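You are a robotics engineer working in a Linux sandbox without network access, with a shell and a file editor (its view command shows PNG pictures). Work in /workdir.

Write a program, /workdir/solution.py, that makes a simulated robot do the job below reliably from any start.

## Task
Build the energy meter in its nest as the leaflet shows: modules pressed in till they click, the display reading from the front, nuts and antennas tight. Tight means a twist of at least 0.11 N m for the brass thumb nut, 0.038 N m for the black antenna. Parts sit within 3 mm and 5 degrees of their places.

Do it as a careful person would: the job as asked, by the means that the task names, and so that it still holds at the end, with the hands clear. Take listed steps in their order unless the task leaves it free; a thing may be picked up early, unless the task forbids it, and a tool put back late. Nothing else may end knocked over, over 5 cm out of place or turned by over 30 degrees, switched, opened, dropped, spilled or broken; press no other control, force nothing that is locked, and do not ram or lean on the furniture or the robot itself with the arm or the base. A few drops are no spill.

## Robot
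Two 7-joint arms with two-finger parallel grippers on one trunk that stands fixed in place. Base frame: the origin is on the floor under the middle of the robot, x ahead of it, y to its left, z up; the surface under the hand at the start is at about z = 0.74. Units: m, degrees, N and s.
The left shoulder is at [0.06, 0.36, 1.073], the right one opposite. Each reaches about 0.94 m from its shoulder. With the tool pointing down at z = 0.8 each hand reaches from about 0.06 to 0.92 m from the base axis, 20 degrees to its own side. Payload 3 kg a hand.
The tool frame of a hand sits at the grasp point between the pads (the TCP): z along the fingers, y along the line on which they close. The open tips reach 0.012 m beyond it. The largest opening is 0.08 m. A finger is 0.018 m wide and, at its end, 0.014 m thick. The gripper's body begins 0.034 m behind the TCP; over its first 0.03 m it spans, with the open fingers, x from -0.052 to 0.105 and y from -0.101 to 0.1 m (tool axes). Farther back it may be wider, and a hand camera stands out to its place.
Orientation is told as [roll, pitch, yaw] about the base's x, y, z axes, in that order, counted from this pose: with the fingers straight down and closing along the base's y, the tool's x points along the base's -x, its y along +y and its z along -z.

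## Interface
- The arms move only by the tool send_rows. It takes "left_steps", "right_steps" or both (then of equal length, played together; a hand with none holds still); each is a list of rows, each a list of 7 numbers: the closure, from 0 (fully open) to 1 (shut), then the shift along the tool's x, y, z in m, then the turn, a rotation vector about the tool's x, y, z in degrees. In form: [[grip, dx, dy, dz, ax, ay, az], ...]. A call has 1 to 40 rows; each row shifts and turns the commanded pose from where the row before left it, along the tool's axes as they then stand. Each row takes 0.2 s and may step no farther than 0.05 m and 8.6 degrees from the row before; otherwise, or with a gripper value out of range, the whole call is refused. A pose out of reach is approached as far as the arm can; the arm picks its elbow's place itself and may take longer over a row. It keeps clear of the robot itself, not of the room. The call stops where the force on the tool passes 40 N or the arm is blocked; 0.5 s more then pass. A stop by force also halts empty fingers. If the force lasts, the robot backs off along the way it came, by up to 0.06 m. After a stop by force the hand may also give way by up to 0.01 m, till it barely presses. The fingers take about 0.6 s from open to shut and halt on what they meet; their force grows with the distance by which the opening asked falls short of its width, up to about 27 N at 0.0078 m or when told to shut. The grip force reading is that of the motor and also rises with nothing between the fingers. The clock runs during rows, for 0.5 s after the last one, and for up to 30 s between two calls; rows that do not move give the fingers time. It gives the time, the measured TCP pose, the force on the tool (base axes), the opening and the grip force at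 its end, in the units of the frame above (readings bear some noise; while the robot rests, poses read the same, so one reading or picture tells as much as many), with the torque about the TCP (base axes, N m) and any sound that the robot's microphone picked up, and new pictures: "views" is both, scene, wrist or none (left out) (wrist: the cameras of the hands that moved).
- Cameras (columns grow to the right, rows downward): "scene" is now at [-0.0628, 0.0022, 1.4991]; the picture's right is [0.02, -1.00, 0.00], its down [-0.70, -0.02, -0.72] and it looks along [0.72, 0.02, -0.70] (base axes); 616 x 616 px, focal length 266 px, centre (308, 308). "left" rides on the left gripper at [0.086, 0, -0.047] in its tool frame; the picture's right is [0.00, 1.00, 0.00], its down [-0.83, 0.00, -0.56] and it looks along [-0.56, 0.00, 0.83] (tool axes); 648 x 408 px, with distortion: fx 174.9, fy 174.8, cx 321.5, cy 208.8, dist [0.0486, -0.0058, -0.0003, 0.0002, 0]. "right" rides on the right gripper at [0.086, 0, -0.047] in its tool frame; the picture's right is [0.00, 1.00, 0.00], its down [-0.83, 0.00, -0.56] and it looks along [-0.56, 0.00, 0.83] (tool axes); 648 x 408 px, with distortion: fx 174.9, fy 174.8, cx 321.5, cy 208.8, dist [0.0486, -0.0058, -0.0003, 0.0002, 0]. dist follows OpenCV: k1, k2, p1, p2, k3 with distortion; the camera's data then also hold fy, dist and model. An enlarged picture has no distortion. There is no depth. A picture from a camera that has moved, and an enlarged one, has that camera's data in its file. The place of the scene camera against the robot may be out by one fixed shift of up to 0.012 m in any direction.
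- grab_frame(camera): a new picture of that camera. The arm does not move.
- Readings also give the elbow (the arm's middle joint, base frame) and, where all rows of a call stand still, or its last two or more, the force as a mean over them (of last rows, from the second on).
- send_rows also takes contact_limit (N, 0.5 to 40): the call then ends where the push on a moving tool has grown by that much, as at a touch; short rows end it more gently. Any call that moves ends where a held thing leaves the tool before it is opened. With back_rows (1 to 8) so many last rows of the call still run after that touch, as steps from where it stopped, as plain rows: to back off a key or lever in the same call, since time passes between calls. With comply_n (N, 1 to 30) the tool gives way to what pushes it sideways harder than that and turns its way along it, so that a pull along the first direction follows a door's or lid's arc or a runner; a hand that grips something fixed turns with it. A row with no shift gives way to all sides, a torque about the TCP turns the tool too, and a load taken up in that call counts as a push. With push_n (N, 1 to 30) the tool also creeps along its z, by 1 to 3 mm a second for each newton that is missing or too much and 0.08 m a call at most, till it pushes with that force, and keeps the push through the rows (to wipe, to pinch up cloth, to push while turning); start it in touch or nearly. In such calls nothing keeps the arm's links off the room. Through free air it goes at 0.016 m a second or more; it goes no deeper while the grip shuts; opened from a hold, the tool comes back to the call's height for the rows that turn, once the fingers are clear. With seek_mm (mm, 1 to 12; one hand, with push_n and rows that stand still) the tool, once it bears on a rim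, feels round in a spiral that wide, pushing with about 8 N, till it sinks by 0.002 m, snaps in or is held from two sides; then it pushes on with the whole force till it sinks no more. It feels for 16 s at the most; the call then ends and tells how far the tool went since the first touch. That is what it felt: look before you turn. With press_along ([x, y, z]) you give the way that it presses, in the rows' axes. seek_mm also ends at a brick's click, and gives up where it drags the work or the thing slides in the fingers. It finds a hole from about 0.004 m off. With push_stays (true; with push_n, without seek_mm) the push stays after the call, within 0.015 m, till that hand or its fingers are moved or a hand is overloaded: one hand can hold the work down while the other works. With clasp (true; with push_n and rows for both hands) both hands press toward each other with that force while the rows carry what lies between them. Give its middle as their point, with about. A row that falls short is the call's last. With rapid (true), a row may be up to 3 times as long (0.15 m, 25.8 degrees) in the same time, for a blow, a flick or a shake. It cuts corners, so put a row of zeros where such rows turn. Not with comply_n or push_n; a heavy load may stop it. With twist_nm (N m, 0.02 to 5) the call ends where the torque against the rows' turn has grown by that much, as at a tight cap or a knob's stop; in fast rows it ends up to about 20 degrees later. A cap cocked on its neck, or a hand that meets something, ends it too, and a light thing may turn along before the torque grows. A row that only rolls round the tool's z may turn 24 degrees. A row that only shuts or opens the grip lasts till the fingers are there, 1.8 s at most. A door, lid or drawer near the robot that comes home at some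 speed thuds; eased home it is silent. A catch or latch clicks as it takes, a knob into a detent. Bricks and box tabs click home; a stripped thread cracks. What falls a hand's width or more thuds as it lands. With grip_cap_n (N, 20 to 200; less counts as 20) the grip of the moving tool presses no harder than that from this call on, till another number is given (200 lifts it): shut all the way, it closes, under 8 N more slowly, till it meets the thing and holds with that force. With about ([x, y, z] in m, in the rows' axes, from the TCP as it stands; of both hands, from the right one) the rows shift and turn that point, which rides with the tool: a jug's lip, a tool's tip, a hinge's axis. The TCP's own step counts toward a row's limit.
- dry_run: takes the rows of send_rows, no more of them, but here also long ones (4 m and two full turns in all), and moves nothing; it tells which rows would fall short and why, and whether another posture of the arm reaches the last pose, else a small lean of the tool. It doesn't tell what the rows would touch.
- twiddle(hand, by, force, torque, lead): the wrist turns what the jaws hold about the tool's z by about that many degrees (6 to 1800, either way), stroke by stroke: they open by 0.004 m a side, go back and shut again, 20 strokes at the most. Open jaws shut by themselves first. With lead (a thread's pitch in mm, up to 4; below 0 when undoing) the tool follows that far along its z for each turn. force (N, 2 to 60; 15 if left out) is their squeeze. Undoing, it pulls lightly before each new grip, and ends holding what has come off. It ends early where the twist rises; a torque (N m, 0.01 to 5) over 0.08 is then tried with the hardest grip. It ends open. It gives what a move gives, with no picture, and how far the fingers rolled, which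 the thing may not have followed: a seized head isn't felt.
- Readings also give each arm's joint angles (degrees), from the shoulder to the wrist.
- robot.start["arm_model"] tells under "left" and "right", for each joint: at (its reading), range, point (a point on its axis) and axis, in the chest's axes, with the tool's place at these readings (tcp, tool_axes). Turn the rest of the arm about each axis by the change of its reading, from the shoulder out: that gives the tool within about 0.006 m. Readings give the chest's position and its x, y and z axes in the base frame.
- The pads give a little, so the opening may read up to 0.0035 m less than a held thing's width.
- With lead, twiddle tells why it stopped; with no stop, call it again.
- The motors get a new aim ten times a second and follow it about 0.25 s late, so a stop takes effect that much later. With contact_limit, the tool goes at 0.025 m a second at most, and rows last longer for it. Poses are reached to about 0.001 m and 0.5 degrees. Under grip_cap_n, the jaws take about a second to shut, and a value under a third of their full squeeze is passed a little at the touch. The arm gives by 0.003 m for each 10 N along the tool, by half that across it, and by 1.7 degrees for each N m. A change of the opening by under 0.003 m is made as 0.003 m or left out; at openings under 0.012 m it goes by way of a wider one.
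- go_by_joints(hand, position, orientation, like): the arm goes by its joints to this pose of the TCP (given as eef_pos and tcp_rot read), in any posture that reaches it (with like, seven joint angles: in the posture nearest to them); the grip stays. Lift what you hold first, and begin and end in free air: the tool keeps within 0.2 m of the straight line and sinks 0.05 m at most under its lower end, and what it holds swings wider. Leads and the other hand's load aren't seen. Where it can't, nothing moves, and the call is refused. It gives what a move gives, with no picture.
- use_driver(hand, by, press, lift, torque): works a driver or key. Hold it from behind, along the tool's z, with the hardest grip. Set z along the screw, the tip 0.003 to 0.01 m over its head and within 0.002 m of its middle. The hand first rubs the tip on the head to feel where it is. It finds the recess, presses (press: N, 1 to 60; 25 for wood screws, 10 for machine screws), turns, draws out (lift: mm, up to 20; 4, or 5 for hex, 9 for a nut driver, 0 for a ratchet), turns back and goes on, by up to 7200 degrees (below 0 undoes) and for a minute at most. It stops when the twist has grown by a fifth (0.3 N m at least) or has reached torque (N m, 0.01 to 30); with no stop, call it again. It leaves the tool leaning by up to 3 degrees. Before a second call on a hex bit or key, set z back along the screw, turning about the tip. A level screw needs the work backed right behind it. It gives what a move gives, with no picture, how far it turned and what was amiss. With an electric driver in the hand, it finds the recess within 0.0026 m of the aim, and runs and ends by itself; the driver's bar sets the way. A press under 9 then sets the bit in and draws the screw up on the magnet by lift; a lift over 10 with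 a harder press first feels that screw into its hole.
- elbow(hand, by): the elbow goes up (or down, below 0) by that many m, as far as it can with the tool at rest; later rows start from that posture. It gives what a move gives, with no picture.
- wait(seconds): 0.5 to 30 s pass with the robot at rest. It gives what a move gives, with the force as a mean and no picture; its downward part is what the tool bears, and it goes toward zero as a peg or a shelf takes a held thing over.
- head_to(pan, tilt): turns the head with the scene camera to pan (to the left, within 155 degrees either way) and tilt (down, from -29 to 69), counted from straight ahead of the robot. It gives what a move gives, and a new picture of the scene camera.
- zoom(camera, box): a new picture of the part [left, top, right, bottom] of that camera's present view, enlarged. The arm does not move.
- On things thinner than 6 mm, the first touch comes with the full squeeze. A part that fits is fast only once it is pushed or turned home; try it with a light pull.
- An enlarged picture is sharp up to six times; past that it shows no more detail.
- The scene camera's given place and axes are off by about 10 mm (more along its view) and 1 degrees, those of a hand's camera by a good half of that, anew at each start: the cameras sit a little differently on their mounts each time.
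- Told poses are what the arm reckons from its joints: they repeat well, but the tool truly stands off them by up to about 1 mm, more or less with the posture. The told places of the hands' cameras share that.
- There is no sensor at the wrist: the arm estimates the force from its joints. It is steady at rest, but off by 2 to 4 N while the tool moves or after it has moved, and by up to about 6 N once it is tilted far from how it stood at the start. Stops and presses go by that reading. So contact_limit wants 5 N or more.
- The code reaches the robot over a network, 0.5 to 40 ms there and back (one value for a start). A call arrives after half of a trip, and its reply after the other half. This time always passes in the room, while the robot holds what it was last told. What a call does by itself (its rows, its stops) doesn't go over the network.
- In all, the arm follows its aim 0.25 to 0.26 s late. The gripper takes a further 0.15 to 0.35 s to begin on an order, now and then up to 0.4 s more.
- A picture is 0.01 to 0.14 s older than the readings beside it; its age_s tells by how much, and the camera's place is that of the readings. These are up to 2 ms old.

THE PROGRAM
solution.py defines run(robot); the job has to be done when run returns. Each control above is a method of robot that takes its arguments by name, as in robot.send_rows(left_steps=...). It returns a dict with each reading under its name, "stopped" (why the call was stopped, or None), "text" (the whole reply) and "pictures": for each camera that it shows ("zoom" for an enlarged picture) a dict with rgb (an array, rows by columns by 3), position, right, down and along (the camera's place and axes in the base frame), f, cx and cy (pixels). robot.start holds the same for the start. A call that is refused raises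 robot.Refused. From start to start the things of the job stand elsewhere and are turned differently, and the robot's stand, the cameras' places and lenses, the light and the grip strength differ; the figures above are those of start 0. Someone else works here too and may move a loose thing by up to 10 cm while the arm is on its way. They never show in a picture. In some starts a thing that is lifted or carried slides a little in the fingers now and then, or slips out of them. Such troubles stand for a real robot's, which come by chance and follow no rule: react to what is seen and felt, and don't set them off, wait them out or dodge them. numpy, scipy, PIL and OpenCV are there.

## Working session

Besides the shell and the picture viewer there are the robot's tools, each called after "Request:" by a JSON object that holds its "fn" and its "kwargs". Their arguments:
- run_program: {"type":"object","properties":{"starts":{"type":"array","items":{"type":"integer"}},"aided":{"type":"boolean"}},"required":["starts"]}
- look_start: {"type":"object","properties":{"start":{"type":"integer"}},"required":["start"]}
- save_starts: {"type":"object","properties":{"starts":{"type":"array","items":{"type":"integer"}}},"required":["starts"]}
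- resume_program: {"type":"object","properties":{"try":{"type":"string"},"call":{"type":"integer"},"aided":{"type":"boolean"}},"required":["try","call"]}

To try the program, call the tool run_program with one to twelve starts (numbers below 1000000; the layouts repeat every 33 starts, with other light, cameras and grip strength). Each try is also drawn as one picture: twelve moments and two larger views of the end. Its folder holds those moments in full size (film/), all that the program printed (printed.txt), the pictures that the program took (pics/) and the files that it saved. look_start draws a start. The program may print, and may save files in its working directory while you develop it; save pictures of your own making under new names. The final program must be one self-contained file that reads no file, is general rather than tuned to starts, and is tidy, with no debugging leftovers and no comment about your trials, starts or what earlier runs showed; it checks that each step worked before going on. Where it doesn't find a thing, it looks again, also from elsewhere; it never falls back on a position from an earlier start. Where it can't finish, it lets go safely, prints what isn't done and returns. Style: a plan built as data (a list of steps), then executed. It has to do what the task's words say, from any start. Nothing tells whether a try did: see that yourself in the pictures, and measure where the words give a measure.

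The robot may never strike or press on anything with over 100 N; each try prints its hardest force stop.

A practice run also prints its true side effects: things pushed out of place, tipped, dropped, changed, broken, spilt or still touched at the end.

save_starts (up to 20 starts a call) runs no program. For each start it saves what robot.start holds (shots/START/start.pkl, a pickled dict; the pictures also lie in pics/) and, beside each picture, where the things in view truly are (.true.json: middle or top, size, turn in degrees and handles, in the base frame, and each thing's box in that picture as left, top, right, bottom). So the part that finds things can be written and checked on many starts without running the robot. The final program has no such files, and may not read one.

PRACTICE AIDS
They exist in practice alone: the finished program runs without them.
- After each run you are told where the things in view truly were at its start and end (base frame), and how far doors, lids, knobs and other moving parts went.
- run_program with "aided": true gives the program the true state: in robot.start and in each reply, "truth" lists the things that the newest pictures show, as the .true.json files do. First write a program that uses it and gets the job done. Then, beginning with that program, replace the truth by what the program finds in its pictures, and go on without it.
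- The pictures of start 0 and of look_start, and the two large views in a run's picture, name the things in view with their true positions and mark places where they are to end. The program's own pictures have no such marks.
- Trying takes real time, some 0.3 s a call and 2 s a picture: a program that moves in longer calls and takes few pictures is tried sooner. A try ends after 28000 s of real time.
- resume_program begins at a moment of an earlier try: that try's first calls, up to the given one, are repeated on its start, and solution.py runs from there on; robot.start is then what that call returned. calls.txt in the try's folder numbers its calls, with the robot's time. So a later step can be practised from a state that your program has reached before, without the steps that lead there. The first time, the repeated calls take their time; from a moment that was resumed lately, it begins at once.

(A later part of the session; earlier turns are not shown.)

```bash
cd /workdir/dev; cat src/50_finding.py src/60_planning.py
```

```text
# ---------------------------------------------------------------- finding things in pictures

def seen_edges(edges):
    """The edges of a shape as fit_pose asks for them."""
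    return lambda view, pose: edges(apply(inv(pose), view.eye))


def resting(kind, attitude, floor):
    """The pose of a part that is turned so and touches the floor under its origin."""
    pose = attitude.copy()
    pose[:3, 3] = floor - UP * (kind.hull @ attitude[2, :3]).min()
    return pose


def squared(kind, pose):
    """The pose of a lying round part, spun about its axis so that its y is level; any other pose as it is."""
    if not kind.round or abs(pose[2, 2]) > 0.95:
        return pose
    return pose @ turn("z", np.degrees(np.arctan2(pose[2, 1], pose[2, 0])))


class Matcher:
    """Slides a part's outline and colours over a picture, up to reach mm from a place."""

    def __init__(self, kind, view, centre, reach):
        self.kind, self.grain = kind, max(0.6, kind.radius / 36)
        self.step = np.degrees(2.5 * self.grain / kind.radius)
        self.patch = view.aimed_at(centre, reach + 1.3 * kind.radius + 6, self.grain)
        self.slack = int(reach / self.grain)
        self.hsv = cv2.cvtColor(self.patch.rgb, cv2.COLOR_RGB2HSV)
        self.tints = [test(self.hsv) for test, _ in kind.colours]

    @cached_property
    def windows(self):
        layers = np.concatenate([self.patch.edge_maps, self.tints], dtype=np.float32)
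        return np.lib.stride_tricks.sliding_window_view(layers, 2 * (2 * self.slack + 1,), (1, 2))

    def gather(self, layer, pixels):
        column, row = np.clip(np.rint(pixels).astype(int) - self.slack, 0, self.windows.shape[1] - 1).T
        return self.windows[layer, row, column].mean(0)

    def match(self, pose, shown=None):
        """The best place for a part that is turned so and lies that high."""
        patch = self.patch
        edges = placed(pose, self.kind.edges(apply(inv(pose), patch.eye)))
        pixels, normals = edge_normals(patch, edges if shown is None else edges[shown(edges[:, :3])])
        score = self.gather(direction_bins(normals), pixels)
        tint = [self.gather(DIRECTIONS + i, patch.pixels(apply(pose, points))) for i, (_, points) in enumerate(self.kind.colours)]
        score = score * (0.15 + 0.85 * tint[0]) * (0.5 + 0.5 * np.mean(tint, axis=0))
        row, column = np.unravel_index(score.argmax(), score.shape)
        found = pose.copy()
        found[:3, 3] = patch.at_height(patch.pixels(pose[:3, 3]) + [column - self.slack, row - self.slack], pose[2, 3])
        return Fit(found, float(score.max()))

    def level(self, floor):
        """The best match for each way in which the part can rest on a level floor."""
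        kind, out = self.kind, []
        for rest in kind.rests:
            period = 1 if kind.round and rest[2, 2] > 0.9 else 360 if kind.round or kind.flat else 180
            poses = [resting(kind, turn("z", yaw) @ rest, floor) for yaw in np.arange(0, period, 1.5 * self.step)]
            for pose in poses:
                pose[:3, 3] = self.patch.at_height(self.patch.centre, pose[2, 3])
            out.append(best(map(self.match, poses)))
        return out

    def tilted(self, fit):
        """Improve a match by tipping and lifting the part."""
        steps = np.array(list(itertools.product((0,), (0,), *4 * [(-1, 0, 1)]))) * [0, 0, 0.06 * self.kind.radius, 1.5, 1.5, 1]
        for size in (1, 1, 0.5):
            fit = best(self.match(nudged(fit.pose, size * step * np.repeat([1, self.step], 3))) for step in steps)
        return fit


def best(fits):
    return max(fits, key=lambda fit: fit.share)


def mosaic(views):
    """One picture made of several that a camera took from one place."""
    f = max(view.f for view in views)
    flat = np.vstack([(np.array([(0, 0), view.rgb.shape[1::-1]]) - view.centre) / view.f for view in views])
    width, height = (np.ptp(flat, axis=0) * f).astype(int)
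    out = View(np.zeros((height, width, 3), np.float32), views[0].pose, f, -flat.min(0) * f)
    for view in views:
        scale = f / view.f
        warp = np.c_[scale * np.eye(2), out.centre - scale * view.centre]
        cv2.warpAffine(view.rgb, warp, (width, height), out.rgb, cv2.INTER_LINEAR, cv2.BORDER_TRANSPARENT)
    return out


def blobs(view, ground):
    """Places where the picture differs from what lies round about, the plainest first."""
    middle = view.at_height(np.array(view.rgb.shape[1::-1]) / 2, ground.tops[0])
    shrink = min(0.8 / view.scale(middle), 1.0)
    small = cv2.resize(np.clip(view.tones * 14, 0, 255).astype(np.uint8), None, fx=shrink, fy=shrink, interpolation=cv2.INTER_AREA)
    odd = cv2.GaussianBlur(np.linalg.norm(small.astype(np.float32) - cv2.medianBlur(small, 41), axis=2), (0, 0), 3)
    rows, columns = np.nonzero((odd == ndimage.maximum_filter(odd, 9)) & (odd > 5))
    order = np.argsort(-odd[rows, columns])
    return ground.places(view, (np.c_[columns, rows][order] + 0.5) / shrink)


def detect(kind, view, ground, places, known):
    """The parts of a kind that the picture shows near the places, the likeliest first; known is a solid of other things."""
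    found, tried = [], np.empty((0, 3))
    reach = 1.1 * kind.radius + 2 if kind is not ANTENNA else 25
    for place in places[~hidden(places, view.eye, known)]:
        if within(ground.bench @ OPEN_TABLE, place) and np.all(np.linalg.norm(tried - place, axis=1) > 0.5 * reach):
            tried = np.vstack([tried, place])
            matcher = Matcher(kind, view, place, reach)
            if all(tint.sum() * matcher.grain ** 2 > area for tint, area in zip(matcher.tints, (0.3 * kind.radius ** 2, 12))):
                fit = best(matcher.level(ground.under(place)))
                if fit.share > 0.2:
                    middle = fit.pose[:3, 3]
                    found.append(best(Matcher(kind, view, middle, 0.2 * kind.radius + 3).level(ground.under(middle))))
    out = []
    for fit in sorted(found, key=lambda fit: -fit.share):
        if kind.flat and not out:
            fit = Matcher(kind, view, fit.pose[:3, 3], 20).tilted(fit)
        beyond = fit.pose[:3, 3] + 40 * unit(fit.pose[:3, 3] - view.eye)
        if not any(hidden(beyond[None], view.eye, other.pose @ kind.solid)[0] for other in out):
            out += [fit] * (not hidden(fit.pose[None, :3, 3], view.eye, known)[0])
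    return out


def grounded(kind, pose, eye, ground):
    """The pose slid along the ray from the eye till the part touches the ground."""
    ray = pose[:3, 3] - eye
    points = apply(squared(kind, pose), 0.96 * kind.hull)
    return shift(*ray * (points[:, 2] - ground.heights(points)).min() / -ray[2]) @ pose


def locate(kind, view, ground, place, reach):
    """The pose of a loose part that lies within reach mm of a place in a close picture."""
    first = best(Matcher(kind, view, place, reach).level(ground.under(place)))
    matcher = Matcher(kind, view, first.pose[:3, 3], 0.2 * kind.radius + 3)

    if kind.flat:
        return locate_board(kind, view, matcher, ground.under(first.pose[:3, 3]))

    def fitted(pose, tilt):
        afloat = ground.under(pose[:3, 3])[2] > ground.tops[1] + 12
        for reaches in (matcher.grain * np.array([2.5, 1.5, 1]), (0.7, 0.5, 0.4)):
            if tilt and not afloat:
                pose = grounded(kind, pose, view.eye, ground)
            fit = fit_pose([view], seen_edges(kind.edges), pose, [9, 9, 9 if afloat else 0.6, tilt + 0.05, tilt + 0.05, 9], reaches)
            pose = fit.pose
        return Fit(pose, fit.share * matcher.match(pose).share * (0.75 if tilt else 1))

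    options = [Fit(first.pose, 0)]
    for level in ground.levels(first.pose[:3, 3], 10):
        for fit in matcher.level(np.r_[place[:2], level]):
            if fit.share > 0.4 * first.share and level in ground.levels(fit.pose[:3, 3], 5):
                starts = [(fit.pose, 0), (matcher.tilted(fit).pose, 8)]
                if kind is TRANSFORMER and abs(fit.pose[2, 0]) > 0.9:
                    starts += [(pose @ turn("x", 90), tilt) for pose, tilt in starts]
                options += [fitted(*start) for start in starts]
    return best(options)


def locate_board(kind, view, matcher, floor):
    """The pose of a board, which may lie on rails or lean on other things."""
    level = [matcher.level(floor + height * UP)[0] for height in (0, 6, 12, 18)]
    poses = [fit.pose for fit in level + [matcher.tilted(fit) for fit in level[::2]]]
    poses = [fit_pose([view], seen_edges(kind.edges), pose, [9, 9, 9, 8, 8, 9], reaches).pose
             for pose in poses for reaches in ((7, 4, 2.5, 1.5, 1, 0.7), (3, 2, 1.5, 1, 0.7))]
    return refine(kind, view, max(poses, key=lambda pose: agreement(kind, view, pose)))


def likeliest(view, edges, pose, reach, step, yaws=0):
    """The pose shifted along its x and y by up to reach, and turned by the yaws; those that suit the picture best come first."""
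    edges = edges(apply(inv(pose), view.eye))
    edges, shifts = edges[view.shows(apply(pose, edges[:, :3]))], np.arange(-reach, reach + 0.1, step)
    poses = [pose @ shift(x, y, 0) @ turn("z", yaw) for x, y, yaw in spots(shifts, shifts, yaws)]
    support = edge_support(view, np.array([placed(pose, edges) for pose in poses]), max(0.8 * step * view.scale(pose[:3, 3]), 1.5))
    return [poses[i] for i in np.argsort(-support)]


def refine(kind, view, pose):
    """The pose of a part, improved by one more picture."""
    def fitted(start, spread):
        return fit_pose([view], seen_edges(kind.edges), pose, spread, (2, 1.5, 1, 0.7, 0.5)[not kind.flat:], start=start).pose

    if kind.flat:
        starts = [pose, *likeliest(view, kind.edges, pose, 9.6, 1.2, np.arange(-3, 4))[:4]]
        return best(Fit(found, agreement(kind, view, found)) for found in (fitted(start, [5, 5, 2, 1.5, 1.5, 3]) for start in starts))
    tilt = 0.05 if np.abs(pose[2, :3]).max() > np.cos(np.radians(0.5)) else 2
    seen = Matcher(kind, view, pose[:3, 3], 4).match(pose)
    return Fit(fitted(seen.pose, [2, 2, 1, tilt, tilt, 3]), seen.share)


def agreement(kind, view, pose):
    """How much better than by chance the picture shows the edges of a board that lies so."""
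    edges = placed(pose, kind.edges(apply(inv(pose), view.eye)))
    pixels, normals = edge_normals(view, edges[view.shows(edges[:, :3])])
    columns, rows = np.rint(pixels).astype(int).T
    return 1.6 * (view.edge_maps[direction_bins(normals), rows, columns].sum() / max(len(rows), 0.4 * len(edges)) - 0.5)


def held_pose(kind, view, pose):
    """The pose of a part in the fingers: about the one given, unless it has slid down or swung about their closing line."""
    def slid(x, z, pitch, yaw=0):
        return view.tool @ shift(x, 0, z + 7) @ turn("y", pitch) @ turn("z", yaw) @ shift(0, 0, -7) @ inv(view.tool)

    def fitted(x, z, pitch, yaw=0):
        fit = fit_pose([view], seen_edges(kind.edges), slid(0, z, pitch) @ pose, spread, (1.5, 1, 0.6, 0.4),
                       view.tool, slid(x, z, pitch, yaw) @ pose)
        distance, turned = apart(fit.pose, pose)
        return Fit(fit.pose, fit.share - 0.04 * min(distance + turned / 2, 4))

    edges = placed(pose, kind.edges(apply(inv(pose), view.eye)))
    edges = edges[view.shows(edges[:, :3])]
    spread = [1, 0.5, 1, 1, 1, 1] if kind.flat else [0.6, 0.3, 1, 0.3, 0.7, 0.3]
    pitches = np.arange(-40, 41) * np.degrees(1 / kind.radius)
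    slides = spots(np.arange(-4, 4.1) if kind.flat else 0, np.arange(-3, 8, 0.7), pitches[np.abs(pitches) < 21])
    support = edge_support(view, np.array([placed(slid(*slide), edges) for slide in slides]), max(0.4 * view.scale(pose[:3, 3]), 1.5))
    slides = [(0, 0, 0), (-1.5, 0, 0), (1.5, 0, 0), *slides[np.argsort(-support)[:4]]]
    return best(fitted(*slide, yaw) for slide in slides for yaw in ((0, -1, 1) if kind.flat else (0,)))


def leaflet_offset(view, bench):
    """How far to the left the leaflet stands, from its white margins."""
    offsets = np.arange(-90, 91, 2.0)

    def brightness(y):
        points = apply(bench @ LEAFLET_ON_BENCH, spots(0, offsets + y, np.arange(10, 150, 10)))
        return np.median(sample(view.tones, view.pixels(points)).mean(1).reshape(len(offsets), -1), axis=1)

    return offsets[np.argmax(sum(brightness(204 * side) - brightness(212 * side) for side in (-1, 1)))]


def mark_match(kind, view, pose):
    """How well the picture shows the mark on the top of a part that lies so, and how squarely it looks at that top."""
    top = pose @ shift(0, 0, kind.hull[:, 2].max())
    height, width = np.array(kind.mark.shape) + 20
    x, y = np.meshgrid(np.arange(width) - width / 2, height / 2 - np.arange(height))
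    points = apply(top, np.stack([x, y, 0 * x], -1) * MARK_GRAIN)
    facing = unit(view.eye - top[:3, 3]) @ top[:3, 2] * view.shows(points[::8, ::8].reshape(-1, 3)).mean() ** 2
    face = cv2.GaussianBlur(sample(view.tones, view.pixels(points)).mean(2), (0, 0), 1)
    ink = cv2.GaussianBlur(np.abs(face - ndimage.median_filter(face, footprint=np.indices((33, 33)).sum(0) % 5 == 0)), (0, 0), 2)
    return cv2.matchTemplate(ink, kind.mark, cv2.TM_CCOEFF_NORMED).max(), facing


# ---------------------------------------------------------------- planning grasps and moves

ROOM = 3.2  # between an open finger and the part that it is about to take
UTMOST = 1.25  # the strain beyond which a pose is not even tried
FACES = [np.eye(4), turn("y", 90), turn("y", -90), turn("x", 90), turn("x", -90), turn("y", 180)]


@dataclass
class Grasps:
    """Ways to hold a kind of part: the tool's poses in its frame, their widths and costs, and which suit fitting it."""
    poses: np.ndarray
    widths: np.ndarray
    costs: np.ndarray
    straight: np.ndarray


def turning_anchors(half, tool):
    """Where a leaning tool may take a block of these half sizes and stay off the floor, before and after a quarter turn."""
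    ups = np.sign(-tool[:3, 2]) * [1, 0, 1]
    finger, hand = (-(corners(tool @ solid) * ups).min(0) for solid in (FINGER, HAND))
    return [ups * np.maximum(np.maximum(finger + 0.9 + room, hand + 2 + 2 * room) - half, 0) for room in (0.5, 0.95, 2)]


@cache
def grasps_for(kind):
    rows = [(top @ shift(0, 0, -bite) @ turn("y", lean) @ DOWN @ half_turn @ shift(0, 0, -TIP), width, 0.1 * rank + abs(lean) / 40, not lean)
            for rank, (top, width, bite) in enumerate(kind.grips) for half_turn in HALF_TURNS
            for lean in ((0, 12, -12, 24, -24) if kind.flat and bite > 6 else (0,))]
    for frame in [] if kind.flat else [np.eye(4), turn("x", 90)] + [turn("z", 90)] * (not kind.round):
        half = np.abs(apply(inv(frame), kind.hull)).max(0)
        line_contact = kind.round and frame[2, 2] > 0.5
        face = spots(np.arange(-1, 1.1) if line_contact else np.arange(0.5 - half[0], half[0]), 0, np.arange(0.5 - half[2], half[2]))
        anchors = spots((-6, -3, 0, 3, 6), 0, np.arange(-3, 4) * max(3.0, half[2] / 3.5))
        for side, lean in itertools.product((0, 90, 180, 270) if half[1] < 25 else (), (0, 12, -12, 24, -24, 35, -35, 37, -37)):
            tool = turn("y", side + lean) @ DOWN @ shift(0, 0, -7)
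            for anchor in [*anchors] * (abs(lean) < 36) + turning_anchors(half, tool) * (abs(lean) > 30):
                pose = shift(*anchor) @ tool
                x, _, z = apply(inv(pose), face).T
                hold = np.sum((np.abs(x) < PAD_HALF - 0.5) & (z > PAD_TOP) & (z < TIP - 1)) / (33 if line_contact else 140)
                if hold > 0.36 and z.min() > -28 and anchor @ pose[:3, 2] < 1:
                    cost = 0.1 + 0.8 * max(1 - hold, 0) + 0.02 * abs(x.mean()) + 0.3 * (kind.round and not line_contact)
                    rows += [(half_turn @ frame @ pose if frame[2, 2] > 0.5 else frame @ half_turn @ pose, 2 * half[1], cost, False)
                             for half_turn in HALF_TURNS]
    return Grasps(*map(np.array, zip(*rows)))


def hand_costs(arms, tools, gaps, obstacles):
    """What it costs each arm to have its tool at each pose with the fingers that far open; infinite where it can't."""
    costs = np.full((len(arms), len(tools)), np.inf)
    usable = np.flatnonzero((tools[:, 2, 2] < -np.cos(np.radians(57))) & (np.abs(tools[:, 2, 1]) < 0.56))
    strain = np.array([arm.strain(tools[usable]) for arm in arms])
    usable, strain = usable[strain.min(0) < UTMOST], strain[:, strain.min(0) < UTMOST]
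    room = np.zeros(len(usable))
    for gap in np.unique(gaps[usable]):
        some = gaps[usable] == gap
        room[some] = clearance(tools[usable[some], None] @ fingers(gap), obstacles) - 0.9
    clear = room > -0.8
    room[clear] = np.minimum(room[clear], (clearance(tools[usable[clear], None] @ HAND, obstacles) - 2) / 2)
    cost = 0.5 * strain ** 2 + 0.5 * np.exp(-np.abs(room) / 1.5) + 0.5 * (1 + tools[usable, 2, 2]) + tools[usable, 2, 1] ** 2
    cost += (2 + 8 * (strain - 1)) * (strain > 1) + (2 - 3 * room) * (room < 0)
    costs[:, usable] = np.where((strain < UTMOST) & (room > -0.8), cost, np.inf)
    return costs


@dataclass
class Move:
    """A part is taken by an arm whose tool stands at grasp in the part's frame, and brought to the goal.

    In a rough move it is not known how exactly the part sits in the fingers.
    """
    arm: Arm
    grasp: np.ndarray
    width: float
    goal: np.ndarray
    last: bool
    cost: float
    rough: bool = False


def plan_move(arms, kind, pose, target, fitting, stages, obstacles):
    """The first move of the cheapest way to bring a part to its target; on the way it may be set down at stages.

    For fitting, the last move must hold the part straight from above.
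    """
    grasps = grasps_for(kind)

    def costs(poses, only=slice(None)):
        tools = np.array(poses)[:, None] @ grasps.poses[only]
        gaps = np.broadcast_to(grasps.widths[only] + 2 * ROOM, tools.shape[:2]).ravel()
        out = np.full((len(poses), len(arms), len(grasps.poses)), np.inf)
        out[..., only] = hand_costs(arms, tools.reshape(-1, 4, 4), gaps, obstacles).reshape(len(arms), len(poses), -1).swapaxes(0, 1)
        return out

    def cheapest(start_costs, goals, goal_costs, last):
        total = start_costs.min(0) + grasps.costs + goal_costs.min(0) + 1
        a, g = np.unravel_index(total.argmin(), total.shape)
        variant = inv(pose) @ starts[start_costs[:, a, g].argmin()]
        goal = goals[goal_costs[:, a, g].argmin()] @ inv(variant)
        return Move(arms[a], variant @ grasps.poses[g], grasps.widths[g], goal, last, total[a, g])

    starts, targets = [squared(kind, pose) @ alike for alike in kind.alike], [target @ alike for alike in kind.alike]
    start_costs, target_costs = costs(starts), costs(targets, grasps.straight if fitting else slice(None))
    start_costs += 0.15 * np.array([arm.parked for arm in arms])[:, None]
    moves = [cheapest(start_costs, targets, target_costs, True)]
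    for floor in stages if start_costs.min() < np.inf else ():
        if min(move.cost for move in moves) < (2.8 if len(moves) == 1 else 3 + len(moves) / 2):
            break
        faces = LEVEL if kind.flat else [face for face in FACES if not kind.round or abs(face[2, 1]) < 0.5]
        stops = [[resting(kind, turn("z", yaw) @ turn("y", tilt) @ face, floor) for face in faces for yaw in range(0, 360, 30)]
                 for tilt in kind.tilts]
        stop_costs, onward = np.array([costs(poses) + abs(tilt) / 25 for poses, tilt in zip(stops, kind.tilts)]), target_costs.min(0)
        for _ in range(3):
            rest = (stop_costs[0] + grasps.costs + onward).min(axis=(1, 2))[:, None, None] + 1
            onward = np.minimum(onward, (stop_costs + rest).min((0, 1)))
        moves.append(cheapest(start_costs, np.concatenate(stops), np.concatenate(stop_costs + rest), False))
    return min(moves, key=lambda move: move.cost)


def plan_rough_move(arms, kind, pose, stages, obstacles):
    """A move for a part whose faces no hand gets at: it is taken by its corners, as if it were round, and brought to a stage."""
    hull = kind.hull @ pose[:3, :3].T
    proxy = turned(kind.name, np.hypot(*hull.T[:2]).max(), hull[:, 2].max(), (8,), None, None)
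    frame = shift(*pose[:3, 3])
    for floor in [] if kind.flat else stages:
        move = plan_move(arms, proxy, frame, resting(proxy, np.eye(4), floor), False, [], obstacles)
        if move.cost < np.inf:
            return replace(move, grasp=inv(pose) @ frame @ move.grasp, goal=move.goal @ inv(frame) @ pose, last=False, rough=True)
    return None


def routes(arm, goal, solid, obstacles, lowest):
    """Low ways up, across and down to the goal on which the hand with this solid keeps well clear; the easy ones come first."""
    start, hard = arm.aim, []
    inward = unit((arm.shoulder - (start + goal)[:3, 3] / 2) * [1, 1, 0])
    for pull in (0, 50, 110, 180, -70):
        for height in np.arange(max(min(start[2, 3], goal[2, 3]), lowest), 1150, 15):
            way = [raised(pose, max(height - pose[2, 3], 0)) for pose in (start, goal)]
            if pull:
                poses = arm.between(*way, 20)
                way.insert(1, shift(*pull * inward) @ poses[(len(poses) - 1) // 2])
            poses = np.array([way[0], *(pose for a, b in itertools.pairwise(way) for pose in arm.between(a, b, 20))])
            if clearance(poses[:, None] @ solid, obstacles).min() > 14:
                strain = arm.strain(poses)
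                way = [b for a, b in itertools.pairwise([start, *way, goal]) if max(apart(a, b)) > 0.1] or [goal]
                if strain.max() < max(0.85, strain[0] + 0.05, strain[-1] + 0.05):
                    yield way
                else:
                    hard.append((strain.max(), way))
                break
    yield from (way for _, way in sorted(hard, key=lambda entry: entry[0]))


def viewpoint(arms, point, distance, yaw, slant, obstacles):
    """An arm and a pose from which its camera sees the point, with about that yaw and that far from straight down."""
    options = spots(np.arange(-180, 180, 20), (0, -15, -30, 15), (5, 20, 35))
    tools = np.array([tool_pose((0, 0, 0), yaw + swing, pitch) for swing, pitch, _ in options])
    rays = tools[:, :3, 2] * np.cos(np.radians(options[:, 2:])) - tools[:, :3, 0] * np.sin(np.radians(options[:, 2:]))
    tools[:, :3, 3] = point - distance * rays - tools[:, :3, :3] @ CAMERA_AT
    solid = np.concatenate([HAND, fingers(30), fingers(FULL_GAP)])
    blocked = [hidden(point[None], point - distance * ray, obstacles)[0] for ray in rays]
    cost = np.abs(options[:, 0]) / 60 + np.abs(options[:, 1]) / 60 + np.abs(np.degrees(np.arccos(-rays[:, 2])) - slant) / 20
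    cost = np.where(clearance(tools[:, None] @ solid, obstacles) > 15, cost + 3 * np.array(blocked), np.inf)
    strain = np.array([arm.strain(tools) for arm in arms])
    cost = np.where(strain < 0.9, cost + strain + 2 * np.arange(len(arms))[:, None], np.inf)
    a, i = np.unravel_index(cost.argmin(), cost.shape)
    if cost[a, i] < np.inf:
        return arms[a], tools[i]
    if distance > 350:
        raise Trouble("no hand's camera gets a view of the place")
    return viewpoint(arms, point, 1.25 * distance, yaw, slant, obstacles)
```

```bash
cd /workdir/dev; cat src/70_workplace.py
```

```text
# ---------------------------------------------------------------- keeping track of the workplace

SEEN = 0.24  # the least match at which a picture is taken to show a part
STOCK = {POWER: 1, LOGIC: 1, COVER: 1, TRANSFORMER: 3, NUT: 4, ANTENNA: 2, SUPPLY: 1, DISPLAY: 1, RADIO: 1, SPACER: 4}


class Part:
    """A part's pose; belief holds, for each of its guises, the evidence that this is how it truly lies."""

    def __init__(self, kind, pose):
        self.kind, self.frame = kind, pose
        self.belief = np.zeros(len(kind.guises))
        self.setbacks = 0

    @property
    def pose(self):
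        return self.frame @ self.kind.guises[self.belief.argmax()]

    @pose.setter
    def pose(self, pose):
        self.frame = pose @ inv(self.kind.guises[self.belief.argmax()])

    @property
    def solid(self):
        return self.pose @ self.kind.solid

    @property
    def sure(self):
        return len(self.belief) == 1 or np.diff(np.sort(self.belief))[-1] > 0.3

    @property
    def look(self):
        """The kind with all the edges that the part is known to show."""
        return MARKED.get(self.kind, self.kind) if self.sure else self.kind

    def found_at(self, pose):
        """Take a new pose; what is known of the mark is kept if the part has not moved."""
        nearest = min((pose @ guise @ alike for guise in self.kind.guises for alike in self.kind.alike),
                      key=lambda variant: apart(variant, self.pose)[1])
        distance, turned = apart(nearest, self.pose)
        if self.belief.any() and distance < 8 and turned < 20:
            self.pose = nearest
        else:
            self.frame, self.belief = pose, 0 * self.belief
        if self.kind is TRANSFORMER:
            self.belief += [0.25 * (abs((self.frame @ guise)[:3, 2] @ pose[:3, 2]) > 0.7) for guise in self.kind.guises]

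    def read_mark(self, view):
        for i, guise in enumerate(self.kind.guises if self.kind.mark is not None else ()):
            score, facing = mark_match(self.kind, view, self.frame @ guise)
            self.belief[i] += max(facing - 0.25, 0) * max((score - 0.28) / 0.08, -1.5)


class Workplace:
    """Knows where the bench and the parts are, and moves the arms among them."""

    def __init__(self, robot):
        self.arms = [Arm(robot, "left"), Arm(robot, "right")]
        self.head = Camera(robot, "scene")
        self.loose, self.fitted, self.last_seen, self.attempt = [], [], {}, 0
        self.held = self.move = None
        self.bench, self.leaflet = None, LEAFLET_ON_BENCH

    @property
    def nest(self):
        return self.bench @ NEST_ON_BENCH

    def obstacles(self, *but):
        parts = [part.solid for part in self.loose + self.fitted if part not in (*but, self.held)]
        return np.concatenate([self.bench @ FIXTURES, self.bench @ self.leaflet @ LEAFLET, self.nest @ NEST.solid, *parts])

    def ground(self, but=None):
        solids = [part.solid for part in self.fitted + [part for part in self.loose if part.kind.flat and part is not but]]
        return Ground(self.bench, self.nest @ NEST.solid[:1], *solids)

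    def missing(self, kind):
        return STOCK[kind] - sum(part.kind is kind for part in self.loose + self.fitted)

    def lose(self, part, place):
        """Strike a part that is not where it should be off the list, and note where to look for it."""
        self.loose = [other for other in self.loose if other is not part]
        self.last_seen[part.kind] = self.ground().under(place)
        self.held = None

    def way(self, arm, goal):
        """A clear way to the goal for an arm's tool that stands up to a dry run; the other arm makes room first."""
        for other in self.arms:
            if other is not arm and not other.parked and goal is not arm.park:
                self.travel(other, other.park)
        load = [inv(self.move.grasp) @ self.held.kind.solid] if self.held and arm is self.move.arm else []
        lowest = self.bench[2, 3] + 110 if apart(arm.aim, goal)[0] > 120 and not load else 0
        for attempt in range(2):
            if attempt:
                arm.unwind()
            for way in routes(arm, goal, np.concatenate([HAND, fingers(arm.gap), *load]), self.obstacles(), lowest):
                if arm.manages(way):
                    return way
        arm.shunned.append(goal)
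        raise Trouble(f"the {arm.name} arm has no way to its goal")

    def travel(self, arm, goal):
        distance, turned = apart(arm.aim, goal)
        if distance > 4 or turned > 2:
            arm.go(*self.way(arm, goal), step=30 if self.held else 45)
            arm.straighten()
        elif distance > 0.05 or turned > 0.05:
            arm.go(goal)

    def park(self):
        for arm in self.arms:
            self.travel(arm, arm.park)

    def picture(self, arm, points, but=None):
        """A picture of the points from an arm's camera, with all that may hide them."""
        view = arm.look(points)
        view.screen = np.concatenate([view.screen, self.obstacles(but)[2:]])
        return view

    def visit(self, arms, point, distance, yaw, slant, but=None):
        """Bring a camera to where it sees the point; the arm that carries it."""
        arm, pose = viewpoint(arms, point, distance, yaw, slant, self.obstacles(but))
        self.travel(arm, pose)
        arm.settle()
        return arm

    def take_bearings(self):
        """Calibrate the cameras, and find the mat, the nest and the leaflet."""
        for arm in self.arms:
            arm.go(tool_pose((520, arm.side * 200, 1000), 0, 30))
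            arm.calibrate()
            arm.go(arm.park)
        seen = self.find_mat()
        self.bench = shift(*seen[:2, 3], TABLE_HEIGHT) @ turn("z", heading(seen))
        self.bench = self.find_nest(self.arms[0], 60, 330, -90, 20, 0.02)[1] @ inv(NEST_ON_BENCH)
        left, right = (self.true_up(arm) for arm in self.arms)
        self.bench = shift(*(left + right)[:3, 3] / 2) @ turn("z", (heading(left) + heading(right)) / 2)
        told = camera_pose(self.head.lens)
        self.head.error = inv(told) @ self.bench @ inv(seen) @ told

    def find_mat(self):
        """The pose of the bench as the head's camera sees it."""
        _, whole = self.head.zoom(np.zeros(2), self.head.size)
        hsv = cv2.cvtColor(whole.rgb * np.float32(0.6 / np.median(whole.rgb, axis=(0, 1))), cv2.COLOR_RGB2HSV)
        labels, _ = ndimage.label(colour((195, 235), (0.3, 0.75))(hsv))
        rows, columns = np.nonzero(labels == np.bincount(labels.ravel())[1:].argmax() + 1)
        centre, sides, yaw = cv2.minAreaRect(np.float32(whole.at_height(np.c_[columns, rows], TABLE_HEIGHT + 8)[:, :2]))
        bench = shift(*centre, TABLE_HEIGHT) @ turn("z", wrap(yaw + 90 * (sides[0] > sides[1]), 180)) @ shift(-MAT[0, 3], 0, 0)
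        _, view = self.head.zoom(*self.head.frame(camera_pose(self.head.lens), corners(bench @ box(190, 400, 0))))
        slid = [shift(*depth * unit(bench[:3, 3] - view.eye)) @ bench for depth in range(-90, 91, 15)]
        fit = best(fit_pose([view], seen_edges(bench_edges), start, [30, 30, 15, 1, 1, 2], (12, 8, 5, 3, 2, 2))
                   for pose in slid for start in likeliest(view, bench_edges, pose, 40, 5, np.arange(-3, 4))[:3])
        if fit.share < 0.5:
            raise Trouble("the mat is not to be seen")
        self.head.balance(view, apply(fit.pose, ON_MAT), MAT_COLOUR)
        return fit.pose

    def find_nest(self, arm, reach, distance, yaw, slant, tilt):
        """The poses of an arm's tool and of the nest, which lies within reach mm and tilt degrees of where it is taken to be."""
        self.visit([arm], self.nest[:3, 3], distance, yaw, slant)
        view = arm.look(corners(self.nest @ box(105 + reach, 45 + reach, (0, 60))))
        fit = best(fit_pose([view], seen_edges(nest_edges), start, [5, 5, 3, 0.02, 0.02, 2], (5, 3, 2, 1.2, 0.8, 0.8))
                   for start in likeliest(view, nest_edges, self.nest, reach, 2, (-2, 0, 2))[:6])
        if fit.share < 0.68:
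            raise Trouble("the nest is not to be seen")
        arm.camera.balance(view, apply(fit.pose @ inv(NEST_ON_BENCH), ON_MAT), MAT_COLOUR)
        return view.tool, fit_pose([view], seen_edges(nest_edges), fit.pose, [3, 3, 3, tilt, tilt, 2], (1.2, 0.8, 0.6, 0.5)).pose

    def true_up(self, arm):
        """Turn a camera's mounting about the fingers till it shows the nest level and in one place from all sides; the bench's pose."""
        sights = [self.find_nest(arm, 12, 240, yaw * arm.side, slant, 2) for yaw, slant in ((-90, 5), (-90, 45), (0, 45))]

        def nest(x):
            return shift(*x[3:6]) @ self.nest @ turn("z", x[6])

        def misfit(x):
            seen = [tool @ spin(x[:3]) @ inv(tool) @ pose for tool, pose in sights]
            return np.r_[x[:3] / 0.4, *(np.r_[(pose - nest(x))[:3, 3] / 0.4, rotvec(pose @ inv(nest(x))) / 0.2] for pose in seen)]

        x = least_squares(misfit, np.zeros(7), loss="soft_l1").x
        arm.camera.error = inv(arm.mount()) @ spin(x[:3]) @ arm.mount() @ arm.camera.error
        return nest(x) @ inv(NEST_ON_BENCH)

    def overview(self):
        """A sharp picture of the whole table from the head's camera."""
        self.park()
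        told = camera_pose(self.head.lens)
        tiles = [self.bench @ shift(x, y, 0) @ box(185, 165, 0) for x, y, _ in spots((-210, 140), (-290, 0, 290), 0)]
        return mosaic([self.head.zoom(*self.head.frame(told, corners(tile)))[1] for tile in tiles])

    def survey(self):
        """Find the leaflet and all loose parts."""
        view, ground = self.overview(), Ground(self.bench)
        self.leaflet = shift(0, leaflet_offset(view, self.bench), 0) @ LEAFLET_ON_BENCH
        self.loose, places = [], blobs(view, ground)
        for kind, count in STOCK.items():
            self.loose += [Part(kind, fit.pose) for fit in detect(kind, view, ground, places, self.obstacles()[2:])[:count]]

    def lookouts(self, place):
        """Pictures in which to search: round a place if one is given, then of all the table, from the head and from the hands."""
        def from_above(point, yaw, slant):
            arm = self.visit(self.handiest(point), point, 330, yaw, slant)
            return arm.look(corners(shift(*point) @ box(140, 140, 0)))

        if place is not None:
            yield from_above(place, 0, 15)
        yield self.overview()
        if place is not None:
            yield from_above(place, 150, 30)
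        for point in apply(self.bench, spots((0, 220, -250), (-270, 0, 270), 0)):
            yield from_above(point, 0, 10)

    def search(self, kind):
        """Look for a missing part till one stands up to a close look."""
        tried = [part.pose[:3, 3] for part in self.loose + self.fitted if part.kind is kind]
        known = np.reshape(tried, (-1, 3))
        for view in self.lookouts(self.last_seen.pop(kind, None)):
            ground = self.ground()
            fits = [fit for fit in detect(kind, view, ground, blobs(view, ground), self.obstacles()[2:]) if fit.share > SEEN
                    and all(np.linalg.norm(np.cross(unit(fit.pose[:3, 3] - view.eye), place - view.eye)) > 8 for place in tried)]
            for fit in fits[:3]:
                part = Part(kind, fit.pose)
                if self.recognize(part) and np.all(np.linalg.norm(known - part.pose[:3, 3], axis=1) > 10):
                    self.loose.append(part)
                    return
                tried.append(fit.pose[:3, 3])

    def handiest(self, place):
        """The arms, first the one that gets to a place with more ease."""
        return sorted(self.arms, key=lambda arm: arm.strain(tool_pose(place)[None])[0] - 0.001 * arm.side * place[1] + 0.4 * arm.parked)

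    def recognize(self, part):
        """Find a loose part's pose from close by; whether it is there."""
        kind, place = part.kind, part.pose[:3, 3]
        arm = self.visit(self.handiest(place), place, 130 + kind.radius, 70 * self.attempt, 45 if kind is ANTENNA else 28, part)
        view = self.picture(arm, corners(shift(*place) @ box(*3 * [0.8 * kind.radius + 14])), part)
        fit = locate(kind, view, self.ground(part), place, 14)
        if fit.share < SEEN:
            return False
        part.found_at(self.ground(part).lifted(kind, fit.pose))
        part.read_mark(view)
        return True

    def inspect(self, part):
        """Find a loose part's pose, and the side with its mark."""
        if not self.recognize(part):
            self.lose(part, part.pose[:3, 3])
            raise Trouble(f"the {part.kind.name} is not where it was seen")
        for i in np.argsort(-part.belief, kind="stable"):
            top, place = (part.frame @ part.kind.guises[i])[:3, 2], part.pose[:3, 3]
            if not part.sure and abs(top[2]) < 0.7:
                yaw = np.degrees(np.arctan2(-top[1], -top[0]))
                self.look_again(self.visit(self.handiest(place), place, 130 + part.kind.radius, yaw, 52, part), part)

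    def close_up(self, arm, part):
        return self.picture(arm, corners(part.pose @ box(*(np.abs(part.kind.hull).max(0) + 7))), part)

    def look_again(self, arm, part):
        """Improve what is known of a loose part by a picture from where the arm rests."""
        view = self.close_up(arm, part)
        fit = refine(part.look, view, part.pose)
        if fit.share < SEEN:
            self.lose(part, part.pose[:3, 3])
            raise Trouble(f"the {part.kind.name} has been moved")
        part.pose = self.ground(part).lifted(part.kind, fit.pose)
        part.read_mark(view)
```

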